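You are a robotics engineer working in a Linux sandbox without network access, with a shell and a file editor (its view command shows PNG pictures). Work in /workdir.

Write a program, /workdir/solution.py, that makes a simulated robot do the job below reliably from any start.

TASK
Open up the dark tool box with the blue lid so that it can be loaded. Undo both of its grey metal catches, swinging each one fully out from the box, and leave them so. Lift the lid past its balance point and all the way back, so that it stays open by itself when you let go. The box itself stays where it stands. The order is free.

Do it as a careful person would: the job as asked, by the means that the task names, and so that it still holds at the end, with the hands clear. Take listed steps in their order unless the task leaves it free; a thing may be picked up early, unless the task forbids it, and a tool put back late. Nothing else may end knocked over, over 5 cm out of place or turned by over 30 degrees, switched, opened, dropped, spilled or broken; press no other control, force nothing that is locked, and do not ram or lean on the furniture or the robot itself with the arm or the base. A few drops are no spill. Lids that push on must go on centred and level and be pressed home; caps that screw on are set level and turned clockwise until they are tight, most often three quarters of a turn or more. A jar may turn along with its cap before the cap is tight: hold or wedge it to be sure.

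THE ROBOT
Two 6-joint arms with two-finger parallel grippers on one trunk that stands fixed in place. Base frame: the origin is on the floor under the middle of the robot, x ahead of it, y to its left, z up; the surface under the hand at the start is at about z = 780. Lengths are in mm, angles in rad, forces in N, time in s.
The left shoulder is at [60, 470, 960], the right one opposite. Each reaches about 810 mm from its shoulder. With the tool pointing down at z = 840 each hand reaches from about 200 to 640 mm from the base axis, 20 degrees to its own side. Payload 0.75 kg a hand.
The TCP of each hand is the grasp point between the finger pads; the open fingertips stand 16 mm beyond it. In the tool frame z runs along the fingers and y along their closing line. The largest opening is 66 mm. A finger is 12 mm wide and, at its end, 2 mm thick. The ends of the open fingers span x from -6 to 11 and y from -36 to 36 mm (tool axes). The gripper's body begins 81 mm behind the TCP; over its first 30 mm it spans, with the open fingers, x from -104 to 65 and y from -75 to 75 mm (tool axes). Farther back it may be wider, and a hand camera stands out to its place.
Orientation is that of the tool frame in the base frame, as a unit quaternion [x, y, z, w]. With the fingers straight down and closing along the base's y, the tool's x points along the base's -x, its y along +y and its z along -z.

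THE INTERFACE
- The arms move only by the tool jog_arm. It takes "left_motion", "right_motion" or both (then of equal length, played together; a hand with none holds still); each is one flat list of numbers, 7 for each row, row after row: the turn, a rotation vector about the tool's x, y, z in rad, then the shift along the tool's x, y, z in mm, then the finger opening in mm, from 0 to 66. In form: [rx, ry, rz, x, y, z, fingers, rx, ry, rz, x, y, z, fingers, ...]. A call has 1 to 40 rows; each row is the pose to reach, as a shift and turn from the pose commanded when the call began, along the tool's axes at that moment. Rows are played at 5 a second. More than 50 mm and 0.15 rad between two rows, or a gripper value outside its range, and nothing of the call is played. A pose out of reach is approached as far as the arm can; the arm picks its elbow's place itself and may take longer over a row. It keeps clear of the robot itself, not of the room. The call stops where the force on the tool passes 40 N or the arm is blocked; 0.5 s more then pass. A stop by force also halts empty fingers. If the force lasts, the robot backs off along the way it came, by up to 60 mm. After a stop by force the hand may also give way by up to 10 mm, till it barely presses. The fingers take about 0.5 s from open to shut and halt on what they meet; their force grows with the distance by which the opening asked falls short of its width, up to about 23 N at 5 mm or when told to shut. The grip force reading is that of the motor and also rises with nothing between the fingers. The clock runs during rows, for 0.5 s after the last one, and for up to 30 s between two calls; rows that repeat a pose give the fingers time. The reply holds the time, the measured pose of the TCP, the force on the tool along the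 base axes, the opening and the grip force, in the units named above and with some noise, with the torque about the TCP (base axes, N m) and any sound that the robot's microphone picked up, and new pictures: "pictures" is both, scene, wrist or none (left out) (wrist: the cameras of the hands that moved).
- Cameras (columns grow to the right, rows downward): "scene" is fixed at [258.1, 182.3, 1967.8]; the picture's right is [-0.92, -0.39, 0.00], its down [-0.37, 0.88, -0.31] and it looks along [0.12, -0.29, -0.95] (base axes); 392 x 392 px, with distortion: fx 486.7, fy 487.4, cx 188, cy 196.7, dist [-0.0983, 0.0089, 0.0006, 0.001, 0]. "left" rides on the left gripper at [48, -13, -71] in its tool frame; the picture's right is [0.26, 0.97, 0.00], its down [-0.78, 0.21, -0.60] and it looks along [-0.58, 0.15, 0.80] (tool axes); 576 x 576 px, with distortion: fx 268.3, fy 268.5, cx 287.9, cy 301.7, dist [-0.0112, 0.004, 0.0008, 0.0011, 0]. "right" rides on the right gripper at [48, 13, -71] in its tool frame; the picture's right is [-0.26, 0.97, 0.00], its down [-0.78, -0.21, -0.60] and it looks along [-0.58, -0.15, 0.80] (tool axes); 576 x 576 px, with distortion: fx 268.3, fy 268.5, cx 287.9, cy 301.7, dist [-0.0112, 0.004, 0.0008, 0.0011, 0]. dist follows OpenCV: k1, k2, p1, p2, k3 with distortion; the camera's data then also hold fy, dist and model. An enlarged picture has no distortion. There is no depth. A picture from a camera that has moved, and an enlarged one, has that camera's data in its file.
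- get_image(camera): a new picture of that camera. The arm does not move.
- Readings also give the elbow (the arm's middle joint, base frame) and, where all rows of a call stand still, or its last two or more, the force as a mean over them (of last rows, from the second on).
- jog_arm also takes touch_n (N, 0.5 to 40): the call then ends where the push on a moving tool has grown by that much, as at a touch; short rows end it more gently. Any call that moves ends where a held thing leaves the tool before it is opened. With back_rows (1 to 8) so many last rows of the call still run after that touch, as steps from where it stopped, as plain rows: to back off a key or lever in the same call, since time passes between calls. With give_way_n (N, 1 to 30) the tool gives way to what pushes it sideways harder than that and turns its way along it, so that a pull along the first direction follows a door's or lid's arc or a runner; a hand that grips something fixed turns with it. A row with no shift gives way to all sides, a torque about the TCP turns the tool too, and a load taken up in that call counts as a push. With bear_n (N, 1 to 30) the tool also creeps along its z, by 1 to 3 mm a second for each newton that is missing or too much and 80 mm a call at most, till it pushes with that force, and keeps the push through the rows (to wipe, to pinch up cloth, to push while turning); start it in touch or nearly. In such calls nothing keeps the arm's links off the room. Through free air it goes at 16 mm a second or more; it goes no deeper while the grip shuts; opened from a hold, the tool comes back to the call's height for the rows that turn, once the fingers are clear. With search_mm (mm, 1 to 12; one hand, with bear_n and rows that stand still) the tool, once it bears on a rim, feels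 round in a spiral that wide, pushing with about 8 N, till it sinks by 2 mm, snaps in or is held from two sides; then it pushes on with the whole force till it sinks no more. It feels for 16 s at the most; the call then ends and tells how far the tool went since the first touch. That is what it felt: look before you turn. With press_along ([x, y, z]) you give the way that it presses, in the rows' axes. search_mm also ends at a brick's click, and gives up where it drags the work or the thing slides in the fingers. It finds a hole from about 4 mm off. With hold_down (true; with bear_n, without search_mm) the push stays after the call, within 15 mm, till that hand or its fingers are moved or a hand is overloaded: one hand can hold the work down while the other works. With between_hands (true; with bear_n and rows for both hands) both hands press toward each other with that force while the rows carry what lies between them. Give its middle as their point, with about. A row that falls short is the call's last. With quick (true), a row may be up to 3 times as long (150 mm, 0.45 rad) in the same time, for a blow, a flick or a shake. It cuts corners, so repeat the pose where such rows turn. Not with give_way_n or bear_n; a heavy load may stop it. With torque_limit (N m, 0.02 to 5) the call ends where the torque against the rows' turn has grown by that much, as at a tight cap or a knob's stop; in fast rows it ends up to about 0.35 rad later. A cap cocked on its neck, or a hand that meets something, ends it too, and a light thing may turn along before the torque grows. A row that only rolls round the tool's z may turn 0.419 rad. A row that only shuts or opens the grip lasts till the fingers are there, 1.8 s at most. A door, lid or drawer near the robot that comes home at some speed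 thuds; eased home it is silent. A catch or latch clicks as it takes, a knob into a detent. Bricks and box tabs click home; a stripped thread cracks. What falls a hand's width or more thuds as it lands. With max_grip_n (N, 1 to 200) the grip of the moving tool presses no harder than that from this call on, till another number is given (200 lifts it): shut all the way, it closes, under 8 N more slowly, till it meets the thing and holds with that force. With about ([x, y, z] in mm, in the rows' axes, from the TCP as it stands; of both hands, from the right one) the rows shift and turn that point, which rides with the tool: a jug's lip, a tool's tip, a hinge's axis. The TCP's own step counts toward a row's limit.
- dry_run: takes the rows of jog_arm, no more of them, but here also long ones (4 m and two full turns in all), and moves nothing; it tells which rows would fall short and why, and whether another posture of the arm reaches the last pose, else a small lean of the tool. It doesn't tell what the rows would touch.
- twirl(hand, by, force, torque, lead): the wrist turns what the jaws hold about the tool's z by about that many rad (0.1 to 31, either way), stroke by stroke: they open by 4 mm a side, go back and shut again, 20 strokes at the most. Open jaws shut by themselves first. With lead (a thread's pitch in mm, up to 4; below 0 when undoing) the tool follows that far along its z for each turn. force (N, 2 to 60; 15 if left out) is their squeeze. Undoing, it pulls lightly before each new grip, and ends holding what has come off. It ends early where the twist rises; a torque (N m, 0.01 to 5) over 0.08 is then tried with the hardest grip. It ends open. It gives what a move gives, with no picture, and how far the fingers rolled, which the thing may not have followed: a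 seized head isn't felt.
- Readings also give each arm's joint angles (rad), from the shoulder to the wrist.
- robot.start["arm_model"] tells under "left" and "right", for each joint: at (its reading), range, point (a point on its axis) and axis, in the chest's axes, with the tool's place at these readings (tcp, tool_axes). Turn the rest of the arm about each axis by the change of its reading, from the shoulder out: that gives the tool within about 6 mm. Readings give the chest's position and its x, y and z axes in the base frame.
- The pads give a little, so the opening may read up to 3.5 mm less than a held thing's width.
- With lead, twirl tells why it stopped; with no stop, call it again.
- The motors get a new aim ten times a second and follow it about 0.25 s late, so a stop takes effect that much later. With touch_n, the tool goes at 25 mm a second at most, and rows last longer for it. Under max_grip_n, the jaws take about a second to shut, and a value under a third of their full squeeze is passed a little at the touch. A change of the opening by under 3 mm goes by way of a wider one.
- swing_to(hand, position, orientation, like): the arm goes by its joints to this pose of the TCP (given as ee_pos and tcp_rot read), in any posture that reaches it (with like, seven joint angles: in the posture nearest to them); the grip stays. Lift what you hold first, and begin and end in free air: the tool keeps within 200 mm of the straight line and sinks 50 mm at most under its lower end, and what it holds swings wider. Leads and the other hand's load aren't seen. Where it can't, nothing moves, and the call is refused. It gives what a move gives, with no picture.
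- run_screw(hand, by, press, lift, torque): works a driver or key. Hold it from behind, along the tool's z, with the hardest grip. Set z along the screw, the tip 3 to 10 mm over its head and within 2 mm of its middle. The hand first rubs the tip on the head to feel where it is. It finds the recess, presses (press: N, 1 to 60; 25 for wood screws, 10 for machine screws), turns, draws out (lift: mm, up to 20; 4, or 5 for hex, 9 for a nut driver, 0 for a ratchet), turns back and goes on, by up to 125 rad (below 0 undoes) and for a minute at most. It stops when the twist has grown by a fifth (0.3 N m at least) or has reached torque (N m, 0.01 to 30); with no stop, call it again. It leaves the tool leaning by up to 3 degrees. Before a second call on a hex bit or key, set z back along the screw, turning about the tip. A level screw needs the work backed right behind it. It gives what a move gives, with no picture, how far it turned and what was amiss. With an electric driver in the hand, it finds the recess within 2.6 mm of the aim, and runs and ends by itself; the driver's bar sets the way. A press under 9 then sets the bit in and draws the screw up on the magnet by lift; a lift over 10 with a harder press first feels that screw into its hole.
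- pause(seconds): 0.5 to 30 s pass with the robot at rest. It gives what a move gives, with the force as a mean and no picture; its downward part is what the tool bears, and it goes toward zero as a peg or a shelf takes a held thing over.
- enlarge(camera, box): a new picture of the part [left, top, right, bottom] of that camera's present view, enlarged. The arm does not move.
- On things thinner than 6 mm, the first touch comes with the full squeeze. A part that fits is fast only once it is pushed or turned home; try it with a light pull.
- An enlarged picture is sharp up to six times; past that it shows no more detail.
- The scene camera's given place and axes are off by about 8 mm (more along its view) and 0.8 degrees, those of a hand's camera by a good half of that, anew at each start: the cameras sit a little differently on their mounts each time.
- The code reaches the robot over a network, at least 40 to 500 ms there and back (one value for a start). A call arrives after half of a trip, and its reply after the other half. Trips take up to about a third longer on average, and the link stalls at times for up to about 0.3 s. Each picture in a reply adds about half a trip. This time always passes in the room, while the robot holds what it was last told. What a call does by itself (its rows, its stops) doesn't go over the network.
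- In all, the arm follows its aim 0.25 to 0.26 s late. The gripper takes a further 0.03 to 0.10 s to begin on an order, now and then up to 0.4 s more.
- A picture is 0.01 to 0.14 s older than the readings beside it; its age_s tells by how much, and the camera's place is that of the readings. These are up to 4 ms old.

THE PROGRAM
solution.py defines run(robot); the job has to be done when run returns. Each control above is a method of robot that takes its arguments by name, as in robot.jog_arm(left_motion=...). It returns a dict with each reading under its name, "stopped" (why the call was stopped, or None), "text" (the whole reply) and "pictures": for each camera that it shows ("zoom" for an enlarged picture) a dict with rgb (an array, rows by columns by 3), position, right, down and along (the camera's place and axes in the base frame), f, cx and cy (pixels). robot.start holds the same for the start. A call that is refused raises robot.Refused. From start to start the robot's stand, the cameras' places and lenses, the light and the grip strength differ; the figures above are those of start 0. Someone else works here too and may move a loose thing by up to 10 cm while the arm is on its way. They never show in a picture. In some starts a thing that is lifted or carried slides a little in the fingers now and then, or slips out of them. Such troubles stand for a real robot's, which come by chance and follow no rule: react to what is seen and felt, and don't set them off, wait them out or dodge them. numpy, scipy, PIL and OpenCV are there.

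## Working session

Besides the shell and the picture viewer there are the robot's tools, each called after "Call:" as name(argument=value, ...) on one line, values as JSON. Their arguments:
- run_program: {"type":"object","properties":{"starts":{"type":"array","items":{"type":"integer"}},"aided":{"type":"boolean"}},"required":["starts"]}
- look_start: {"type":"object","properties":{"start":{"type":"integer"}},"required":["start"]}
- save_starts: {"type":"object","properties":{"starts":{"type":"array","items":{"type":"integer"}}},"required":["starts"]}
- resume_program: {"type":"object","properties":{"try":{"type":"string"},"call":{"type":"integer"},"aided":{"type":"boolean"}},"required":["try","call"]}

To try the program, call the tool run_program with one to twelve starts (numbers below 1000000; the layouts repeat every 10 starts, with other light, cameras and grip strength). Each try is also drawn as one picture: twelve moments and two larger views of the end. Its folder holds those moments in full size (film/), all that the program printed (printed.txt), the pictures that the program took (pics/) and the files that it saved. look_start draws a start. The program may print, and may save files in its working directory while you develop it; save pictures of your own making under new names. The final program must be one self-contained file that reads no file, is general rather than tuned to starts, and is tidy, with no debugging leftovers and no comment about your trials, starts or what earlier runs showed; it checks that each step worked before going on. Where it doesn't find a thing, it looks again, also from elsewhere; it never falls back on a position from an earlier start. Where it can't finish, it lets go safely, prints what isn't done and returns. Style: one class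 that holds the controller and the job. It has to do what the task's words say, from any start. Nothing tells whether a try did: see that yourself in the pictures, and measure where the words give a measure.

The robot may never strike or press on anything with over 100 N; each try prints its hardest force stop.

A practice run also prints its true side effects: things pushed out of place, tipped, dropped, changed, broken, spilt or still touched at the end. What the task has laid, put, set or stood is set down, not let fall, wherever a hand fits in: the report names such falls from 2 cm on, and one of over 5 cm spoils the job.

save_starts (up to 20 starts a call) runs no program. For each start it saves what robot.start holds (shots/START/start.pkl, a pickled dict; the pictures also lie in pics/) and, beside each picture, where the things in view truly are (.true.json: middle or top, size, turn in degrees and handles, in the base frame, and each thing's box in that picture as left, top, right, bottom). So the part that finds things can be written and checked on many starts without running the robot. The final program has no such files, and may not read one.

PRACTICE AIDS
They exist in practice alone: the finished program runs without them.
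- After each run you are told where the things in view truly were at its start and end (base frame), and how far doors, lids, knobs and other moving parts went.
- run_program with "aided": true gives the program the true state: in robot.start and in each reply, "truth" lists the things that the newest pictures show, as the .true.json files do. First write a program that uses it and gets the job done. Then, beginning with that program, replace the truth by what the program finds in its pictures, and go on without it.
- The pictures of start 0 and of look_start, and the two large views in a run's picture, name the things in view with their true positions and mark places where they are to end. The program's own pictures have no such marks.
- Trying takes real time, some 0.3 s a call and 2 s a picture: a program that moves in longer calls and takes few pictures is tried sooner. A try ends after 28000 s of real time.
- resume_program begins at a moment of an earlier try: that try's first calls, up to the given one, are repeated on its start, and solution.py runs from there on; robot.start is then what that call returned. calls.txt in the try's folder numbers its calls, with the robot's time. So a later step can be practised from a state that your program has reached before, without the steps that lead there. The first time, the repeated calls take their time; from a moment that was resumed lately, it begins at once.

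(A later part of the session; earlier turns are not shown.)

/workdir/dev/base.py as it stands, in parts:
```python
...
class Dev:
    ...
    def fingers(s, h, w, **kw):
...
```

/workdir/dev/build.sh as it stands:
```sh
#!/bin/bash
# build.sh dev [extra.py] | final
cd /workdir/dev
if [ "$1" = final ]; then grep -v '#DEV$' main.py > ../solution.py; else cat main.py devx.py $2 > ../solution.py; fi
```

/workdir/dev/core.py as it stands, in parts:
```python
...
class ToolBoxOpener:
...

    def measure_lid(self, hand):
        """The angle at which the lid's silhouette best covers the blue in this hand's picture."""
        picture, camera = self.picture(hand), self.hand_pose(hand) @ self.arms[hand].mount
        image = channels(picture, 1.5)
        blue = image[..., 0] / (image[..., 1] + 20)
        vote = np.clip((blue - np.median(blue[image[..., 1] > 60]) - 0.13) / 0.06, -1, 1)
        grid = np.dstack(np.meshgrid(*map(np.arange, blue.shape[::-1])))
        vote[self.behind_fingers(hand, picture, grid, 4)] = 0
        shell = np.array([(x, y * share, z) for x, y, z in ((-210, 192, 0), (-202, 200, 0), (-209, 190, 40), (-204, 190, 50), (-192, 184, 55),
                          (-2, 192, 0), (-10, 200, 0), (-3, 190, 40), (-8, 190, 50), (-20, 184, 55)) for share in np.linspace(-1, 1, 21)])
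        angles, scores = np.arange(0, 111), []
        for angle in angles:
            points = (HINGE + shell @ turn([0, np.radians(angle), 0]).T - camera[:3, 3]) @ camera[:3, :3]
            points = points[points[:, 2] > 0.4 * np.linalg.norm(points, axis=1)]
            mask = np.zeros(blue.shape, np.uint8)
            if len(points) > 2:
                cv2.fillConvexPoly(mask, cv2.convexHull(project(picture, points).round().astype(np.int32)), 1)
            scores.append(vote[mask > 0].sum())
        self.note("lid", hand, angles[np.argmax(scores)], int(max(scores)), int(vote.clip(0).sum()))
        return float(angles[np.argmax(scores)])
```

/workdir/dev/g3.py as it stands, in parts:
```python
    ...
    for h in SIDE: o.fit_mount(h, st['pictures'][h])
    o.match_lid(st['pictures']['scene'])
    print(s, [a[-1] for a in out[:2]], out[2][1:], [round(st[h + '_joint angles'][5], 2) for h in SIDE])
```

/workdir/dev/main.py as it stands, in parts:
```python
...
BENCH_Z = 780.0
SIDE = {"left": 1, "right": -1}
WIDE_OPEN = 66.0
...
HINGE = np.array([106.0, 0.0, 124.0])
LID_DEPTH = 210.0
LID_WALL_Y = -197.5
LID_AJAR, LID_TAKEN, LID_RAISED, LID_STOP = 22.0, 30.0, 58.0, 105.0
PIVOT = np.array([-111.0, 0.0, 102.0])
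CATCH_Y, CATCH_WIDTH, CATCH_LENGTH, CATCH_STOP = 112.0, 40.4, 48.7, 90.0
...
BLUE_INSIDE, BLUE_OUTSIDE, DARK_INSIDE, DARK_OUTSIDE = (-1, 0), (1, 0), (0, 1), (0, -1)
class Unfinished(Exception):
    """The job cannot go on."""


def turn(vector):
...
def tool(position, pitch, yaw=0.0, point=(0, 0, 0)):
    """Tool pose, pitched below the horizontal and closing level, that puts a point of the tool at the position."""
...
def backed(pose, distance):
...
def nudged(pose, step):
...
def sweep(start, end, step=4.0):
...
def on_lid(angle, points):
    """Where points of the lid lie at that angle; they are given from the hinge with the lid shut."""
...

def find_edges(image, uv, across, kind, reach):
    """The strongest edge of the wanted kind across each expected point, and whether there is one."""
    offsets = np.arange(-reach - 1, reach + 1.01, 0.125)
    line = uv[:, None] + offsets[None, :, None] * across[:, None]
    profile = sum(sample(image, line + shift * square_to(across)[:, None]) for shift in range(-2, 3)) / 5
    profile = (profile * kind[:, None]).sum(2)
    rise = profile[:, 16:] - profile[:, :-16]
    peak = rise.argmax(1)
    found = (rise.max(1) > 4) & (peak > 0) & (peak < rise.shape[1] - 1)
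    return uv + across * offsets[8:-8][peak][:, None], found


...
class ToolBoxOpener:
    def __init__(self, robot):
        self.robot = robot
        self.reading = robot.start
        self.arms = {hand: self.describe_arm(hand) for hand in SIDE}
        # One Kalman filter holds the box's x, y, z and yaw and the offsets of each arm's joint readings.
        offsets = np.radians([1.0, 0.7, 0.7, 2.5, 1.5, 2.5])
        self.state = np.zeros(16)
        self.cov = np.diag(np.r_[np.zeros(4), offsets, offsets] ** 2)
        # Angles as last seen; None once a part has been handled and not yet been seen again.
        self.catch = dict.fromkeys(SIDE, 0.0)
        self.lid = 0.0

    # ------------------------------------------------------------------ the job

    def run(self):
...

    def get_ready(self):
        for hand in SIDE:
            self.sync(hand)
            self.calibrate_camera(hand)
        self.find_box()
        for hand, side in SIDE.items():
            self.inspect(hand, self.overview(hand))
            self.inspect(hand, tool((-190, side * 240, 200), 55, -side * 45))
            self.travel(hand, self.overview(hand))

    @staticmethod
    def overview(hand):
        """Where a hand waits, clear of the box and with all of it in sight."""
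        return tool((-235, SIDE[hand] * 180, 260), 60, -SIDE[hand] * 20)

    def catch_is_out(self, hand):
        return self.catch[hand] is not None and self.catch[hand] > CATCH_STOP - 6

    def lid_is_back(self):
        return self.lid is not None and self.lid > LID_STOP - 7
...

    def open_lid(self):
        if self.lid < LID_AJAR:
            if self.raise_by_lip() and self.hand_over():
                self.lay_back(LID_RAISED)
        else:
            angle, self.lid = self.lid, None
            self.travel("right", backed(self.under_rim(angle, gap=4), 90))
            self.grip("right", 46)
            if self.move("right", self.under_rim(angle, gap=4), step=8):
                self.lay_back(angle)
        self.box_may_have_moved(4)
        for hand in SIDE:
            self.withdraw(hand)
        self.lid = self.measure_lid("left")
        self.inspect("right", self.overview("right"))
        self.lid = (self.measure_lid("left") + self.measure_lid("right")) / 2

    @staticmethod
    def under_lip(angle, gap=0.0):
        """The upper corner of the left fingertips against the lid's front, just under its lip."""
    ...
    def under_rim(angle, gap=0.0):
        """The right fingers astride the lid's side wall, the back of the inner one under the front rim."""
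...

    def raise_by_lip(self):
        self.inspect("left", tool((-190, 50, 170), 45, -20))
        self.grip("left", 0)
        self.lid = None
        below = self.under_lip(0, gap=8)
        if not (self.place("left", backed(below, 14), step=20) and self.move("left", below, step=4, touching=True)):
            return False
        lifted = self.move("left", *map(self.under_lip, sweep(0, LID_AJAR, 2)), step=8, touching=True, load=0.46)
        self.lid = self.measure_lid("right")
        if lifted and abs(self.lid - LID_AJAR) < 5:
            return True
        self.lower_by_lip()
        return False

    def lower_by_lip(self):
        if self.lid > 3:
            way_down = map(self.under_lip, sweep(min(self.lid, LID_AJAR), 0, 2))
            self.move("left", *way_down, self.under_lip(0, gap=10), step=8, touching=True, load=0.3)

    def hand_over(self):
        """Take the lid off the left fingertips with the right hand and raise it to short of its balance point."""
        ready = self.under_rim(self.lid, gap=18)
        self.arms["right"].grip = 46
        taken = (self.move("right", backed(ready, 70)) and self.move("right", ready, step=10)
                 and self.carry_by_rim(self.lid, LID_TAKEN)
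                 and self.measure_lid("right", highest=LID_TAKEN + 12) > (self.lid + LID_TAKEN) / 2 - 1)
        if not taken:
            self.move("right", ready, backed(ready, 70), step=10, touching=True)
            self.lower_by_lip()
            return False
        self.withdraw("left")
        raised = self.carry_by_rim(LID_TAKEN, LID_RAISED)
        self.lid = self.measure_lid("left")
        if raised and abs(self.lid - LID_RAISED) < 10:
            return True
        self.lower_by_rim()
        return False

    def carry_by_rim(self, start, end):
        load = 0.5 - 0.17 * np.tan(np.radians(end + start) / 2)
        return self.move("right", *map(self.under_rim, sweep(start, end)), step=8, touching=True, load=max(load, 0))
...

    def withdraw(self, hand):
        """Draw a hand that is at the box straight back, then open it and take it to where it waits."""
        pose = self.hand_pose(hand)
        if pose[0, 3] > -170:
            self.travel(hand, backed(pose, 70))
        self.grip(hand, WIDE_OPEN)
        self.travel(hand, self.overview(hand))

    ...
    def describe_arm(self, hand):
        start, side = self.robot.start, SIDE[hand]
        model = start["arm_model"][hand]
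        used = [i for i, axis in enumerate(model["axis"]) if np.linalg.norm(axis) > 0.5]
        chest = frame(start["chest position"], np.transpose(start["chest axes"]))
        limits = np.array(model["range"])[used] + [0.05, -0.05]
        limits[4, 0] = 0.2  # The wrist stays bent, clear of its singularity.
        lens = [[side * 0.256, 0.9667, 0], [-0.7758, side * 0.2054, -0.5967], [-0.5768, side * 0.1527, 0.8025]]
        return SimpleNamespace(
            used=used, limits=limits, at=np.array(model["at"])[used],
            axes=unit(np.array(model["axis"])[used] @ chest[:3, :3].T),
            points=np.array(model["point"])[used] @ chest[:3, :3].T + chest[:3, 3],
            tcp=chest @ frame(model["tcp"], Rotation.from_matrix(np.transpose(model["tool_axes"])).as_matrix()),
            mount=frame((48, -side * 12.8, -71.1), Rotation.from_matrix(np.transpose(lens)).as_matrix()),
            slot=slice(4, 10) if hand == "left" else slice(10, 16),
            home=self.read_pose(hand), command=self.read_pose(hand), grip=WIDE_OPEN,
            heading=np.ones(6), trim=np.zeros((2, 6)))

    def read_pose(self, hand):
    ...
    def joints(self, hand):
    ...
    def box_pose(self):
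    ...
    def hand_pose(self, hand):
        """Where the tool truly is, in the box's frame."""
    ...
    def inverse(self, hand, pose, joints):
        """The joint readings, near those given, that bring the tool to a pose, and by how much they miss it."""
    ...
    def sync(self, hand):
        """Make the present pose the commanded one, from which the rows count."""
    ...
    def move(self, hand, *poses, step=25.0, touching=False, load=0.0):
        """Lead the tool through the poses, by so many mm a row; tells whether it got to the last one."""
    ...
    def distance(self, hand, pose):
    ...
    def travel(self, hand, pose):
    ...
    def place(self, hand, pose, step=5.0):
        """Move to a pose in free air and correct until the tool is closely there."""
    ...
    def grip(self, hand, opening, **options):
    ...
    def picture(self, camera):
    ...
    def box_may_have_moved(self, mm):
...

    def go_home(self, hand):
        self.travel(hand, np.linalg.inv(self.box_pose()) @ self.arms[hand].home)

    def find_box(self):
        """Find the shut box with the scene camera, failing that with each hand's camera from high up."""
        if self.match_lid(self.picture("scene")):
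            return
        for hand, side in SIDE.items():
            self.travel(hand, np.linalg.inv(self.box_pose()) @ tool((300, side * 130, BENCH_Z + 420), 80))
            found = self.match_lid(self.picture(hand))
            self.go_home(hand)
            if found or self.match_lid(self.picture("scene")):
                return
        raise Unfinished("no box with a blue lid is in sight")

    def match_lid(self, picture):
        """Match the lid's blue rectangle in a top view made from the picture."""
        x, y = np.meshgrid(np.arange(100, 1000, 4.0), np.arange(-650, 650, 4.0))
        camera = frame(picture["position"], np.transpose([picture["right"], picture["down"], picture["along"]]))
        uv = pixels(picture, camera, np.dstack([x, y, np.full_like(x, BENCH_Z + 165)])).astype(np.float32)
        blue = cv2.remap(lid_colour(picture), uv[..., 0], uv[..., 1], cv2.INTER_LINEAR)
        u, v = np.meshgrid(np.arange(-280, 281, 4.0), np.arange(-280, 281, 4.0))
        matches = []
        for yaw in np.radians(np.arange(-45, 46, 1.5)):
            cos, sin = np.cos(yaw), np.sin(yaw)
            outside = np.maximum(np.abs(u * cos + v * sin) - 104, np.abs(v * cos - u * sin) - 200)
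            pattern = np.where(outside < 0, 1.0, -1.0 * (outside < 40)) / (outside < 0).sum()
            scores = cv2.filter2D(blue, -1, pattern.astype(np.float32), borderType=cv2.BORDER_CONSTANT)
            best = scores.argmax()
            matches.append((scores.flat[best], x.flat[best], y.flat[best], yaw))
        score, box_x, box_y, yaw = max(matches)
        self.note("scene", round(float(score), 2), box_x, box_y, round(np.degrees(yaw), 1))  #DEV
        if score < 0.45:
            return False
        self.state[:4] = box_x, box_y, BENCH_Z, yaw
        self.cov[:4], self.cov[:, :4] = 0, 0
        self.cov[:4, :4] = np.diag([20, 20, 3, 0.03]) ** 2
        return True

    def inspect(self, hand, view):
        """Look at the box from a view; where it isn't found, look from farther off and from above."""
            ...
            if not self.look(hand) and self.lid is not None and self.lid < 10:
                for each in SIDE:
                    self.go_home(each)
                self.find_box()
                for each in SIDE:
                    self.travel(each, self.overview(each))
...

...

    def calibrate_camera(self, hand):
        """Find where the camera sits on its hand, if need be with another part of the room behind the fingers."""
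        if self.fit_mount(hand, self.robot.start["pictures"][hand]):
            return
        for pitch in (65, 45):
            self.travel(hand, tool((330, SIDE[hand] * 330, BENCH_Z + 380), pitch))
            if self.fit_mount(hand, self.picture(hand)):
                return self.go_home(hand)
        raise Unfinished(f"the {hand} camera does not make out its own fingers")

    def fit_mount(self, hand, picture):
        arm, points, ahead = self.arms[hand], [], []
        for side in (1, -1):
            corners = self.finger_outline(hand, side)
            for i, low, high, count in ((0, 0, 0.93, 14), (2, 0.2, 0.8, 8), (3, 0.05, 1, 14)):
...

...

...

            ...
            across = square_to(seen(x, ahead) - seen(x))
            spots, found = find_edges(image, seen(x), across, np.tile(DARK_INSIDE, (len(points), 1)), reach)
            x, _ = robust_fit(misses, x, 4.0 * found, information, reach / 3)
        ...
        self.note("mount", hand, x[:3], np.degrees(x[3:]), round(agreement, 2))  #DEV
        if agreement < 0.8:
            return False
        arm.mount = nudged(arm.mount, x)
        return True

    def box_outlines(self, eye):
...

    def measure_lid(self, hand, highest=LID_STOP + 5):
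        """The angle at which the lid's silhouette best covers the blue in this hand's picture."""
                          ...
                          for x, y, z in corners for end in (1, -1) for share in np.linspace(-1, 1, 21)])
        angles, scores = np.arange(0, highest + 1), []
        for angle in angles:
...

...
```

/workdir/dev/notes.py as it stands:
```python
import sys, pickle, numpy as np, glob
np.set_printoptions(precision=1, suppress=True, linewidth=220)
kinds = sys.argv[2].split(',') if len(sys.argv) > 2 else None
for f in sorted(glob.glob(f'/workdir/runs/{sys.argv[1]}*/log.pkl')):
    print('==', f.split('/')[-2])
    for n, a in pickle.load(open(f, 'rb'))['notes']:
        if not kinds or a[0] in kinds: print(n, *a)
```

View /workdir/m.png

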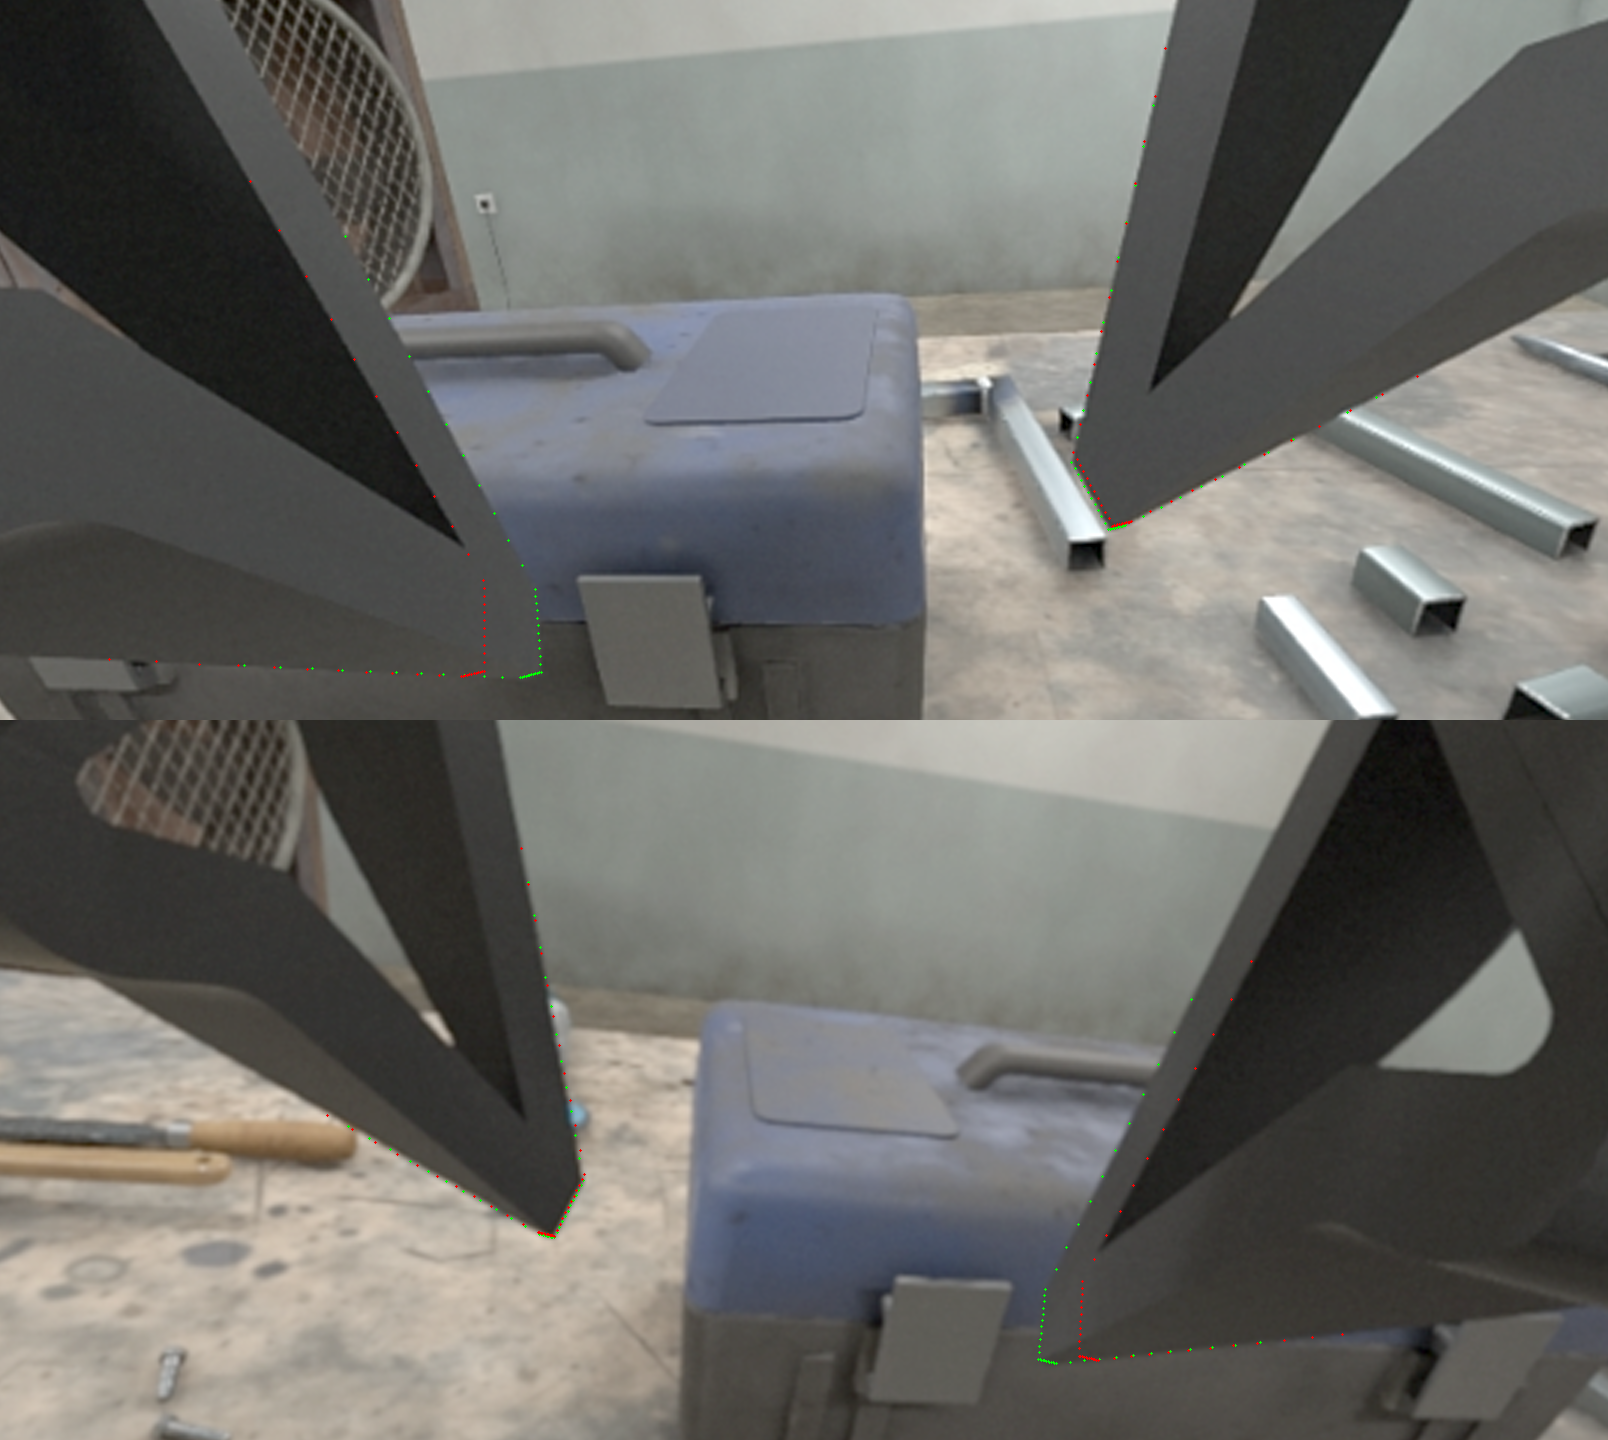

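```bash
cd /workdir/dev && cp main.py main_v1.py && python3 - <<'EOF'
s = open('main.py').read()
def between(a, b, new):
    global s
    i, j = s.index(a), s.index(b)
    s = s[:i] + new + s[j:]
def rep(a, b):
    global s
    assert s.count(a) == 1, (a, s.count(a))
    s = s.replace(a, b)

rep("LID_AJAR, LID_TAKEN, LID_RAISED, LID_STOP = 22.0, 30.0, 58.0, 105.0", "LID_AJAR, LID_RAISED, LID_PAST_BALANCE, LID_STOP = 22.0, 58.0, 90.0, 105.0")
rep('''    """The job cannot go on."""''', '''    """A step did not work."""''')
rep('''        self.lid = 0.0

''', '''        self.lid = 0.0
        self.ways_back = []

''')
between("    def get_ready(self):", "    def catch_is_out", '''    def get_ready(self):
        for hand in SIDE:
            self.sync(hand)
        self.find_box()
        for hand, side in SIDE.items():
            self.calibrate_camera(hand)
            self.inspect(hand, self.overview(hand))
            self.inspect(hand, tool((-190, side * 240, 200), 55, -side * 45))
            self.travel(hand, self.overview(hand))

    @staticmethod
    def overview(hand):
        """Where a hand waits, clear of the box and with all of it in sight."""
        return tool((-235, SIDE[hand] * 180, 260), 60, -SIDE[hand] * 20)

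''')
between("    def open_lid(self):", "    @staticmethod\n    def under_lip", '''    def open_lid(self):
        angle, self.lid = self.lid, None
        try:
            if angle < LID_AJAR - 5:
                angle = self.raise_by_lip()
            self.lay_back(self.take_hold(angle))
        except Unfinished as trouble:
            print(f"The lid is not open yet: {trouble}")
            self.lower_lid()
        for hand in SIDE:
            self.withdraw(hand)
        self.box_may_have_moved(4)
        self.travel("left", tool((-60, 380, 260), 50, -60))  # Only from the side is every angle plain to see.
        self.lid = self.measure_lid("left")
        self.inspect("right", self.overview("right"))
        self.lid = self.measure_lid("left")
        self.travel("left", self.overview("left"))

''')
between("    def raise_by_lip(self):", "    def withdraw(self, hand):", '''    def raise_by_lip(self):
        """Set the lid ajar on the left fingertips; gives its angle."""
        self.grip("left", 0)
        below = self.under_lip(0, gap=8)
        if not self.place("left", backed(below, 14), step=20):
            raise Unfinished("the left fingertips do not get to the lip")
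        self.lead("left", below, step=4)
        self.lead("left", *map(self.under_lip, sweep(0, LID_AJAR, 2)), load=0.46)
        angle = self.measure_lid("right")
        if abs(angle - LID_AJAR) > 5:
            raise Unfinished("the lid did not come up with the fingertips")
        return angle

    def take_hold(self, angle):
        """Raise the lid on the right hand until the fingers can pinch its side wall; gives its angle."""
        ready, raised = self.under_rim(angle, gap=18), max(angle, LID_RAISED)
        self.arms["right"].grip = 46
        self.travel("right", backed(ready, 70))
        self.lead("right", ready, step=10)
        self.lead("right", *map(self.under_rim, sweep(angle, raised)), load=0.3 if angle < LID_RAISED else 0)
        if not WALL_GRIP[0] < self.grip("right", 0, max_grip_n=10) < WALL_GRIP[1]:
            raise Unfinished("the lid's wall is not between the fingers")
        return raised

    def lay_back(self, angle):
        """Lead the pinched lid over its balance point and onto its back stop."""
        pads = np.array([4, 0, 12])
        spot = turn([0, -np.radians(angle), 0]) @ (self.hand_pose("right")[:3] @ np.r_[pads, 1] - HINGE)

        def hold(angle):
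            return tool(on_lid(angle, spot), np.interp(angle, [LID_RAISED, LID_STOP], [-10, 6]), point=pads)

        way = [a for a in sweep(angle, LID_STOP - 0.5, 2) if self.inverse("right", hold(a), self.joints("right"))[1] < 1]
        if max(way, default=0) < LID_PAST_BALANCE:
            raise Unfinished("the right hand cannot reach past the lid's balance point")
        self.lead("right", *map(hold, way))
        if self.reading["right_grip_width"] < WALL_GRIP[0]:
            raise Unfinished("the lid slipped out of the fingers")
        self.ways_back = []
        self.grip("right", 40)

    def lead(self, hand, *poses, step=8.0, load=0.0):
        """Move a hand that is at the lid, and keep its way back."""
        start, options = self.hand_pose(hand), dict(step=step, load=load, touching=True)
        arrived = self.move(hand, *poses, **options)
        passed = poses[:np.argmin([self.distance(hand, pose) for pose in poses])]
        self.ways_back.append((hand, self.arms[hand].grip, [*passed[::-1], start], options))
        if not arrived:
            raise Unfinished(f"the {hand} arm is held up")

    def lower_lid(self):
        """Let the lid down by going back the way the hands came, unless it is shut already."""
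        ways_back, self.ways_back = self.ways_back, []
        if ways_back and min(map(self.measure_lid, SIDE)) > 5:
            for hand, opening, poses, options in reversed(ways_back):
                self.grip(hand, opening)
                self.move(hand, *poses, **options)

''')
rep("LID_WALL_Y = -197.5\n", "LID_WALL_Y = -197.5\nWALL_GRIP = (2.0, 20.0)\n")
rep('''    def open_lid(self):
        angle, self.lid = self.lid, None
''', '''    def open_lid(self):
        self.inspect("left", tool((-190, 50, 170), 45, -20))
        angle, self.lid = self.lid, None
''')
rep('''            home=self.read_pose(hand), command=self.read_pose(hand), grip=WIDE_OPEN,
            heading=np.ones(6), trim=np.zeros((2, 6)))''', '''            command=self.read_pose(hand), grip=WIDE_OPEN, heading=np.ones(6), trim=np.zeros((2, 6)))''')
between("    def go_home(self, hand):", "    def match_lid", '''    def find_box(self):
        """Find the shut box with the scene camera, failing that with each hand's camera from high up."""
        if self.match_lid(self.picture("scene")):
            return
        for hand, side in SIDE.items():
            for y, pitch in ((130, 80), (400, 70)):
                self.travel(hand, np.linalg.inv(self.box_pose()) @ tool((300, side * y, BENCH_Z + 420), pitch))
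                if self.match_lid(self.picture(hand)) or self.match_lid(self.picture("scene")):
                    return
        raise Unfinished("no box with a blue lid is in sight")

''')
rep('''                for each in SIDE:
                    self.go_home(each)
                self.find_box()
''', '''                self.find_box()
''')
between("    def calibrate_camera(self, hand):", "    def fit_mount", '''    def calibrate_camera(self, hand):
        """Find where the camera sits on its hand, if need be with other parts of the room behind the fingers."""
        side, fits = SIDE[hand], [self.fit_mount(hand, self.robot.start["pictures"][hand])]
        for pitch, yaw in ((65, 0), (75, 20), (45, 10)):
            if fits[-1].agreement > 0.92:
                break
            self.travel(hand, tool((-220, side * 280, 380), pitch, side * yaw))
            fits.append(self.fit_mount(hand, self.picture(hand)))
        best = max(fits, key=lambda fit: fit.agreement)
        if best.agreement < 0.6:
            raise Unfinished(f"the {hand} camera does not make out its own fingers")
        self.arms[hand].mount = best.mount

''')
rep('''    def fit_mount(self, hand, picture):
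''', '''    def fit_mount(self, hand, picture):
        """The camera's pose on the hand that lays the fingers' outlines on the picture."""
''')
rep('''        if agreement < 0.8:
            return False
        arm.mount = nudged(arm.mount, x)
        return True
''', '''        return SimpleNamespace(mount=nudged(arm.mount, x), agreement=agreement)
''')
rep("def find_edges(image, uv, across, kind, reach):", "def find_edges(image, uv, across, kind, reach, contrast=4):")
rep("(rise.max(1) > 4)", "(rise.max(1) > contrast)")
rep("np.tile(DARK_INSIDE, (len(points), 1)), reach)", "np.tile(DARK_INSIDE, (len(points), 1)), reach, 10)")
rep("def measure_lid(self, hand, highest=LID_STOP + 5):", "def measure_lid(self, hand):")
rep("np.arange(0, highest + 1), []", "np.arange(LID_STOP + 6), []")
open('main.py', 'w').write(s)
EOF
sed -i 's/    o.match_lid(st/    o.match_lid(st/' g3.py && python3 g3.py | sed 's/np.float64//g'
```

```text
011_start0
4 [ 330.3 -331.8 1159.7] mount right [-4.4  1.   2.9] [ 0.  -0.1  0.1] 1.0
8 [-234.8  180.4  257.1] mount left [ 6.7 -2.9 -8.4] [-0.3 -0.2 -0. ] 0.82
11 [-190.9  240.3  199.9] mount left [ 5.   1.  -1.6] [-0.5 -0.4  1.2] 0.71
14 [-235.2 -179.4  260.3] mount right [-7.1 -1.9  9.4] [ 0.1 -0.   0.1] 0.56
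16 [-191.4 -240.   199.7] mount right [-7.6 -0.9  8.6] [0.5 0.2 0.7] 0.68
19 [-220.3 -111.7  189.5] mount right [-6.4 -3.5 10.2] [-0.2 -0.2 -0.9] 0.53
20 [-220.8 -111.   190.1] mount right [-6.4 -3.8 10.3] [-0.3 -0.2 -1.1] 0.57
22 [-133.2 -110.8  159.5] mount right [-6.5 -3.7 10.3] [-0.3 -0.  -1. ] 0.42
011_start2
5 [-235.6  180.9  256.2] mount left [ 2.2  2.4 -3.3] [-0.1  0.   0.8] 0.75
8 [-190.2  241.6  197.4] mount left [ 2.2  2.  -3.1] [-0.3 -0.   0.7] 0.72
11 [-237.4 -180.6  256.4] mount right [-10.3  -9.5  18.1] [-0.4 -0.1 -1.1] 0.62
14 [-188.4 -240.9  198.4] mount right [-10.3  -9.5  18. ] [-0.3 -0.1 -1.1] 0.75
17 [-221.1 -110.3  190.9] mount right [-10.3  -9.6  18. ] [-0.4 -0.1 -1.1] 0.54
18 [-220.2 -111.8  190. ] mount right [-10.3  -9.5  18. ] [-0.3 -0.1 -1.1] 0.56
20 [-135.3 -112.8  161.1] mount right [-10.8  -7.7  16.7] [0.  0.  0.2] 0.49
29 [-218.8 -114.2  190.7] mount right [-10.2  -9.4  17.8] [-0.3 -0.1 -1. ] 0.56
0 [(1.0), (0.72)] (0.83, (536.0), (-98.0), (-1.5)) [1.9, 2.14]
1 [(0.97), (0.69)] (0.83, (564.0), (-90.0), (-1.5)) [1.9, 2.17]
2 [(1.0), (0.94)] (0.87, (568.0), (-46.0), (-1.5)) [1.9, 1.9]
3 [(0.99), (0.89)] (0.83, (508.0), (-78.0), (1.5)) [1.9, 1.9]
4 [(1.0), (0.67)] (0.8, (588.0), (-122.0), (1.5)) [1.9, 2.18]
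5 [(0.97), (0.89)] (0.85, (580.0), (-46.0), (1.5)) [1.9, 1.9]
6 [(0.96), (0.99)] (0.8, (536.0), (-114.0), (-1.5)) [1.9, 2.19]
7 [(0.99), (0.83)] (0.85, (556.0), (-110.0), (1.5)) [1.9, 1.9]
8 [(0.99), (0.94)] (0.81, (560.0), (-14.0), (1.5)) [1.9, 1.9]
9 [(0.99), (1.0)] (0.85, (584.0), (-78.0), (0.0)) [1.9, 1.9]
10 [(1.0), (0.67)] (0.8, (504.0), (-74.0), (1.5)) [1.9, 2.15]
11 [(0.99), (0.71)] (0.83, (592.0), (-86.0), (1.5)) [1.9, 2.18]
12 [(1.0), (0.85)] (0.85, (560.0), (-42.0), (1.5)) [1.9, 1.9]
13 [(0.99), (0.72)] (0.81, (524.0), (-82.0), (-1.5)) [1.9, 2.16]
14 [(0.99), (0.92)] (0.83, (572.0), (-78.0), (1.5)) [1.9, 1.9]
15 [(1.0), (1.0)] (0.85, (568.0), (-38.0), (1.5)) [1.9, 1.9]
16 [(1.0), (0.97)] (0.84, (500.0), (-102.0), (0.0)) [1.9, 2.19]
17 [(0.99), (0.78)] (0.87, (584.0), (-114.0), (0.0)) [1.9, 2.16]
18 [(1.0), (0.96)] (0.84, (560.0), (-42.0), (1.5)) [1.9, 1.9]
19 [(1.0), (0.99)] (0.85, (560.0), (-110.0), (0.0)) [1.9, 1.9]
```

```bash
cd /workdir/dev && python3 - <<'EOF'
s = open('main.py').read()
a = '''        self.find_box()
        for hand, side in SIDE.items():
            self.calibrate_camera(hand)
'''
assert a in s
s = s.replace(a, '''        self.find_box()
        for hand in SIDE:
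            self.calibrate_camera(hand)
        for hand, side in SIDE.items():
''')
open('main.py', 'w').write(s)
EOF
./build.sh dev && cd .. && python3 -c "import solution" && echo ok
```

```text
ok
```

Call:
run_program(starts=[0,1,2], aided=true)

```text
start 0: the program ran to its end; ended at 154 s after 78 calls; force stops 0; side effects: none; picture: runs/012_start0/film.png
truly, at the start (base frame, mm): left tool box catch middle [416.0, 12.0, 901.0], turned to 0.0 degrees (shut 0.0, open 90.0); right tool box catch middle [416.0, -212.0, 901.0], turned to 0.0 degrees (shut 0.0, open 90.0); tool box lid middle [528.0, -100.0, 947.0], turned to -0.0 degrees (shut 0.0, open 105.0); socket switch middle [274.0, 695.0, 834.0], turned to 10.0 degrees (shut -10.0, open 10.0); fine grinding disc middle [498.0, 470.0, 789.0], turned 120.0 degrees; grinder plug middle [275.0, 780.0, 842.0], turned 90.0 degrees; small bolt middle [481.0, 299.0, 784.0], turned 170.0 degrees
truly, at the end (base frame, mm): left tool box catch middle [399.0, 7.0, 879.0], turned to 90.0 degrees (shut 0.0, open 90.0); right tool box catch middle [402.0, -217.0, 879.0], turned to 90.0 degrees (shut 0.0, open 90.0); tool box lid middle [704.0, -101.0, 998.0], turned to 105.0 degrees (shut 0.0, open 105.0); tool box middle [530.0, -103.0, 841.0], turned -89.0 degrees; small bolt middle [481.0, 299.0, 784.0], turned 170.0 degrees; spigot tube middle [540.0, -485.0, 790.0], turned -173.0 degrees; small bolt middle [514.0, 327.0, 784.0], turned 110.0 degrees; tube offcut middle [510.0, -570.0, 792.0], turned 110.0 degrees
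truly, parts that move: left tool box catch turns from 0 (shut) to 90 (open) degrees: 0 at the start, 0 to 90 on the way, 90 at the end; right tool box catch turns from 0 (shut) to 90 (open) degrees: 0 at the start, 0 to 90 on the way, 90 at the end; tool box lid turns from 0 (shut) to 105 (open) degrees: -0 at the start, -0 to 105 on the way, 105 at the end; socket switch turns from -10 (shut) to 10 (open) degrees: 10 at the start, 10 to 10 on the way, 10 at the end; spindle lock button slides from 0 (shut) to 4 (open) mm: -0 at the start, -0 to -0 on the way, -0 at the end
Both catches are out and the lid stands open.

start 1: the program ran to its end; ended at 143 s after 81 calls; force stops 0; side effects: none; picture: runs/012_start1/film.png
truly, at the start (base frame, mm): left tool box catch middle [466.0, 12.0, 901.0], turned to 0.0 degrees (shut 0.0, open 90.0); right tool box catch middle [466.0, -212.0, 901.0], turned to 0.0 degrees (shut 0.0, open 90.0); tool box lid middle [578.0, -100.0, 947.0], turned to -0.0 degrees (shut 0.0, open 105.0); socket switch middle [324.0, 695.0, 834.0], turned to 10.0 degrees (shut -10.0, open 10.0); grinder plug middle [325.0, 780.0, 842.0], turned 90.0 degrees; fine grinding disc middle [548.0, 470.0, 789.0], turned 120.0 degrees
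truly, at the end (base frame, mm): left tool box catch middle [452.0, 7.0, 879.0], turned to 90.0 degrees (shut 0.0, open 90.0); right tool box catch middle [454.0, -217.0, 879.0], turned to 90.0 degrees (shut 0.0, open 90.0); tool box lid middle [757.0, -103.0, 998.0], turned to 105.0 degrees (shut 0.0, open 105.0); tool box middle [582.0, -104.0, 841.0], turned -90.0 degrees; small bolt middle [531.0, 299.0, 784.0], turned 170.0 degrees; spigot tube middle [590.0, -485.0, 790.0], turned -173.0 degrees; small bolt middle [564.0, 327.0, 784.0], turned 110.0 degrees; tube offcut middle [560.0, -570.0, 792.0], turned 110.0 degrees
truly, parts that move: left tool box catch turns from 0 (shut) to 90 (open) degrees: 0 at the start, 0 to 90 on the way, 90 at the end; right tool box catch turns from 0 (shut) to 90 (open) degrees: 0 at the start, 0 to 90 on the way, 90 at the end; tool box lid turns from 0 (shut) to 105 (open) degrees: -0 at the start, -0 to 105 on the way, 105 at the end; socket switch turns from -10 (shut) to 10 (open) degrees: 10 at the start, 10 to 10 on the way, 10 at the end; spindle lock button slides from 0 (shut) to 4 (open) mm: -0 at the start, -0 to -0 on the way, -0 at the end
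Both catches are out and the lid stands open.

start 2: the program ran to its end; ended at 164 s after 98 calls; force stops 0; side effects: none; picture: runs/012_start2/film.png
truly, at the start (base frame, mm): left tool box catch middle [466.0, 62.0, 901.0], turned to 0.0 degrees (shut 0.0, open 90.0); right tool box catch middle [466.0, -162.0, 901.0], turned to 0.0 degrees (shut 0.0, open 90.0); tool box lid middle [578.0, -50.0, 947.0], turned to -0.0 degrees (shut 0.0, open 105.0); socket switch middle [324.0, 745.0, 834.0], turned to 10.0 degrees (shut -10.0, open 10.0); vice jaw middle [248.0, -760.0, 850.0], slid to -0.0 (shut 0.0, open 80.0)
truly, at the end (base frame, mm): left tool box catch middle [452.0, 56.0, 879.0], turned to 90.0 degrees (shut 0.0, open 90.0); right tool box catch middle [455.0, -168.0, 879.0], turned to 90.0 degrees (shut 0.0, open 90.0); tool box lid middle [758.0, -51.0, 998.0], turned to 105.0 degrees (shut 0.0, open 105.0); tool box middle [583.0, -54.0, 841.0], turned -89.0 degrees; small bolt middle [531.0, 349.0, 784.0], turned 170.0 degrees; spigot tube middle [590.0, -435.0, 790.0], turned -173.0 degrees; small bolt middle [564.0, 377.0, 784.0], turned 110.0 degrees; tube offcut middle [560.0, -520.0, 792.0], turned 110.0 degrees
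truly, parts that move: left tool box catch turns from 0 (shut) to 90 (open) degrees: 0 at the start, 0 to 90 on the way, 90 at the end; right tool box catch turns from 0 (shut) to 90 (open) degrees: 0 at the start, 0 to 90 on the way, 90 at the end; tool box lid turns from 0 (shut) to 105 (open) degrees: -0 at the start, -0 to 105 on the way, 105 at the end; socket switch turns from -10 (shut) to 10 (open) degrees: 10 at the start, 10 to 10 on the way, 10 at the end; vice jaw slides from 0 (shut) to 80 (open) mm: -0 at the start, -0 to -0 on the way, -0 at the end; spindle lock button slides from 0 (shut) to 4 (open) mm: -0 at the start, -0 to -0 on the way, -0 at the end
Both catches are out and the lid stands open.
```

```bash
cd /workdir && python3 dev/notes.py 012_start2 | cut -c1-170 | awk '$1>=44'; python3 dev/notes.py 012 mount,lid,grip | cut -c1-120
```

```text
== 012_start2
44 move left [-220.  112.  190.] err [ 0.5  0.6 -1.4] [-0.1 -0.2  0. ] F [0.0, -1.2, -7.9] w 65.9  
45 TRUTH [90.0, 90.0, -0.0] [686.0, -49.0, 904.0] 0.0 est [687.3 -48.2 903.8] 0.002
45 look left [0.1 0.2 0. ] [-0. -0. -0.] 73 [77 90] 0.0
46 TRUTH [90.0, 90.0, -0.0] [686.0, -49.0, 904.0] 0.0 est [687.3 -48.3 903.8] 0.002
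46 catch left 95 0.85
47 move left [-235.  180.  260.] err [-2.4  0.8 -2. ] [ 0.4 -0.1  0. ] F [6.8, -12.9, 1.0] w 65.9  
48 move left [-190.   50.  170.] err [3.4 0.8 1.4] [-0.4 -0.1  0.4] F [-5.3, 14.2, 0.1] w 65.9  
49 TRUTH [90.0, 90.0, -0.0] [686.0, -49.0, 904.0] 0.0 est [687.3 -48.3 903.8] 0.002
49 look left [-0.1 -0.6 -0.5] [-0.  -0.1 -0.1] 112 [89 86] 0.6
50 grip left 0 0.0 6.0
51 move left [-132.3   24.2  118.2] err [2.4 1.9 2.3] [-0.1 -0.   0.4] F [-6.5, 12.7, 5.7] w 0.0  
52 move left [-132.3   24.2  118.2] err [ 0.2 -0.9  1.8] [-0.3 -0.4 -0. ] F [-3.0, 7.9, 5.7] w 0.0  
53 move left [-132.3   24.2  118.2] err [-0.8 -0.4 -0.1] [ 0.3 -0.   0.1] F [0.1, 0.9, 4.5] w 0.0  
54 move left [-119.2   19.9  115.8] err [-1.4 -1.  -0.5] [ 0.1  0.2 -0.2] F [-10.5, 15.9, 6.6] w 0.0  
55 move left [-104.6   19.9  202.6] err [-1.2 -0.9 -0.2] [ 0.   0.2 -0.4] F [-2.3, 0.0, -11.1] w 0.0  
56 TRUTH [90.0, 90.0, 21.5] [686.0, -49.0, 904.0] 0.0 est [687.4 -48.3 903.9] 0.002
56 lid right 21.0 9705 10655
57 move right [-147.2 -197.5  178.2] err [ 0.7 -2.5 -2.8] [-0.2  0.5 -0.3] F [-7.7, -8.9, 5.3] w 46.0  
58 move right [ -78.  -197.5  167.6] err [ 0.7 -1.7 -1.2] [ 0.2  0.2 -0.4] F [-11.8, -7.7, 4.4] w 46.0  
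59 move right [  10.5 -197.5  293. ] err [ 1.1 -2.9  0.7] [-0.3  0.2 -0.3] F [-12.6, -8.0, -0.9] w 46.0  
60 grip right 0 9.3 11.5
61 move right [ 160.4 -195.   305.2] err [-0.4 -0.7  2.2] [ 0.2 -0.   0. ] F [-23.4, -8.9, 0.0] w 5.1  
62 grip right 40 40.3 0.0
63 move left [-169.8   41.5  227.8] err [-1.7 -1.  -3.3] [0.4 0.1 0.1] F [7.4, -16.1, -4.0] w 0.0  
64 grip left 66.0 65.9 0.0
65 move left [-235.  180.  260.] err [ 0.8 -0.3  0.9] [-0.  -0.5 -0.4] F [0.0, -2.0, -7.8] w 65.9  
66 move right [  93.  -198.8  314.7] err [-0.9  0.3 -8.3] [-0.3  0.4  0.1] F [20.4, 9.4, -0.6] w 40.3  
67 grip right 66.0 65.9 0.1
68 move right [-235. -180.  260.] err [-1.4  2.1  2.9] [ 0.5 -0.3  0.6] F [10.7, 9.9, 2.8] w 65.9  
69 move left [-60. 380. 260.] err [-1.6  0.7  4.4] [-0.  -0.2 -0.2] F [-14.5, -0.8, -4.1] w 65.9  
70 TRUTH [90.0, 90.0, 105.0] [689.0, -52.0, 904.0] -0.01 est [687.4 -48.3 903.9] 0.002
70 lid left 107.0 15777 20334
71 move right [-235. -180.  260.] err [ 0.3 -0.6  2.6] [0.3 0.  0.2] F [-7.5, -9.9, -7.9] w 65.9  
72 TRUTH [90.0, 90.0, 105.0] [689.0, -52.0, 904.0] -0.01 est [687.4 -48.3 903.9] 0.002
72 look right [3.7 4.4 1.8] [ 0.3 -0.3 -0.3] 45 [12 53] 1.7
73 move right [-235. -180.  260.] err [-0.2 -1.3  0.6] [0.1 0.3 0.2] F [2.9, 2.8, 7.2] w 65.9  
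74 TRUTH [90.0, 90.0, 105.0] [689.0, -52.0, 904.0] -0.01 est [687.4 -48.3 903.9] 0.002
74 look right [34.1 -7.1  0.7] [ 0.1 -0.1  3.6] 44 [16 42] 1.5
75 move right [-235. -180.  260.] err [ 0.  -0.2 -1. ] [-0.   0.3  0. ] F [-2.6, -4.1, 1.6] w 65.9  
76 TRUTH [90.0, 90.0, 105.0] [689.0, -52.0, 904.0] -0.01 est [687.4 -48.3 903.9] 0.002
76 look right [34.4 -5.6  0.6] [ 0.1 -0.1  3.6] 43 [20 49] 1.5
77 move right [-235. -180.  260.] err [ 0.1  0.5 -0.9] [-0.  -0.1 -0. ] F [-0.8, -1.5, 4.1] w 65.9  
78 TRUTH [90.0, 90.0, 105.0] [689.0, -52.0, 904.0] -0.01 est [687.4 -48.3 903.9] 0.002
78 look right [-8.5 13.1 -1.2] [-0.2  0.1 -2.2] 55 [45 66] 0.3
79 move right [-235. -180.  260.] err [1.2 0.8 0.7] [ 0.2 -0.2  0.2] F [8.3, 11.7, 5.3] w 65.9  
80 TRUTH [90.0, 90.0, 105.0] [689.0, -52.0, 904.0] -0.01 est [688.8 -48.9 903.8] -0.036
80 look right [ 0.3 -0.2 -0.4] [-0.1  0.1  0.1] 43 [54 57] 0.1
81 TRUTH [90.0, 90.0, 105.0] [689.0, -52.0, 904.0] -0.01 est [688.7 -49.5 903.8] -0.034
81 lid left 107.0 15594 20374
82 move left [-235.  180.  260.] err [0.7 0.  1.9] [-0.2  0.2 -0. ] F [-5.4, 12.4, -5.2] w 65.9  
83 move right [-220. -112.  190.] err [ 1.1  1.7 -1.8] [ 0.  -0.1  0.1] F [-7.5, -12.0, -0.3] w 65.9  
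84 TRUTH [90.0, 90.0, 105.0] [689.0, -52.0, 904.0] -0.01 est [688.7 -49.5 903.8] -0.034
84 look right [-1.1  0.6  1.6] [ 0.  -0.2 -0.3] 40 [25 82] 0.8
85 move right [-235. -180.  260.] err [ 1.2  1.9 -0.5] [ 0.1 -0.   0. ] F [-1.2, 0.4, -10.9] w 65.9  
86 TRUTH [90.0, 90.0, 105.0] [689.0, -52.0, 904.0] -0.01 est [688.7 -49.5 903.8] -0.034
86 look right [11.8  4.7 -0.1] [ 0.   0.  -0.2] 43 [ 0 49] 0.3
87 move right [-220. -112.  190.] err [-3.6 -0.   2. ] [-0.1  0.2 -0. ] F [-7.7, -12.3, -1.6] w 65.9  
88 TRUTH [90.0, 90.0, 105.0] [689.0, -52.0, 904.0] -0.01 est [688.7 -49.5 903.8] -0.034
88 look right [4.1 0.9 0.5] [ 0.  -0.1 -1. ] 39 [43 92] 0.1
89 move right [-235. -180.  260.] err [-0.1  0.8  4.5] [ 0.3 -0.4 -0.2] F [0.4, 1.1, -10.4] w 65.9  
90 TRUTH [90.0, 90.0, 105.0] [689.0, -52.0, 904.0] -0.01 est [688.7 -49.5 903.8] -0.034
90 look right [ 38.1 -23.4   0.4] [ 0.  -0.1  5.1] 43 [20 53] 1.0
91 move right [-220. -112.  190.] err [-0.7 -2.3 -2.5] [-0.3  0.  -0. ] F [-7.6, -11.5, -0.7] w 65.9  
92 TRUTH [90.0, 90.0, 105.0] [689.0, -52.0, 904.0] -0.01 est [688.7 -49.5 903.8] -0.034
92 look right [ 3.3 -5.4  1.1] [ 0.  -0.2  0.7] 40 [47 88] 0.2
93 TRUTH [90.0, 90.0, 105.0] [689.0, -52.0, 904.0] -0.01 est [687.  -47.8 903.9] -0.022
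93 catch right 90 0.89
94 move right [-235. -180.  260.] err [ 0.3 -0.3  3.9] [ 0.4 -0.2  0.1] F [-1.5, 0.7, -10.8] w 65.9  
95 move left [-220.  112.  190.] err [ 0.8  1.5 -1.1] [-0. -0. -0.] F [-4.7, 13.0, -0.3] w 65.9  
96 TRUTH [90.0, 90.0, 105.0] [689.0, -52.0, 904.0] -0.01 est [687.  -47.8 903.9] -0.022
96 look left [-4.2  1.8  0.2] [0.  0.  0.6] 42 [83 56] 0.5
97 TRUTH [90.0, 90.0, 105.0] [689.0, -52.0, 904.0] -0.01 est [690.5 -51.8 903.8] -0.014
97 catch left 93 0.9
98 move left [-235.  180.  260.] err [-1.4  1.2  1.2] [-0.1 -0.3  0. ] F [8.2, -13.8, 1.0] w 65.9  
== 012_start0
3 mount left [ 6.7 -2.9 -8.3] [-0.4 -0.2  0. ] 1.0
3 mount right [-4.6  0.9  2.7] [-0.1  0.   0. ] 0.72
5 mount right [-4.5  0.9  2.9] [-0.  -0.1  0.1] 1.0
24 grip right 0 39.7 11.2
26 grip right 66.0 65.9 0.1
38 grip left 0 40.0 11.6
40 grip left 66.0 65.9 0.0
48 grip left 0 0.0 0.1
52 lid right 22.0 8560 9358
56 grip right 0 9.7 11.2
58 grip right 40 40.2 0.0
60 grip left 66.0 65.9 0.0
63 grip right 66.0 65.9 0.1
66 lid left 107.0 15985 21284
69 lid left 108.0 15601 21360
== 012_start1
3 mount left [-4.   4.7  4.9] [-0.2 -0.2 -0.3] 0.97
3 mount right [-0.3 -1.4  6.5] [-0.4 -0.   0.1] 0.69
5 mount right [-0.2 -1.3  6.6] [-0.4 -0.1  0.1] 1.0
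23 grip right 0 40.0 11.9
25 grip right 66.0 65.9 0.1
37 grip left 0 40.0 11.5
39 grip left 66.0 65.9 0.1
47 grip left 0 0.0 18.6
51 lid right 21.0 8479 9422
55 grip right 0 10.1 11.4
57 grip right 40 40.0 0.0
59 grip left 66.0 65.9 0.2
62 grip right 66.0 65.9 0.1
65 lid left 107.0 16918 20872
68 lid left 108.0 16953 20843
== 012_start2
3 mount left [  4.1  -1.8 -10.2] [-0.2  0.1 -0.4] 1.0
3 mount right [-7.9 -4.4  8.9] [-0.   0.1  0.2] 0.94
23 grip right 0 39.9 12.3
25 grip right 66.0 65.7 0.1
40 grip left 0 39.9 11.4
42 grip left 66.0 65.9 0.0
50 grip left 0 0.0 6.0
56 lid right 21.0 9705 10655
60 grip right 0 9.3 11.5
62 grip right 40 40.3 0.0
64 grip left 66.0 65.9 0.0
67 grip right 66.0 65.9 0.1
70 lid left 107.0 15777 20334
81 lid left 107.0 15594 20374
```

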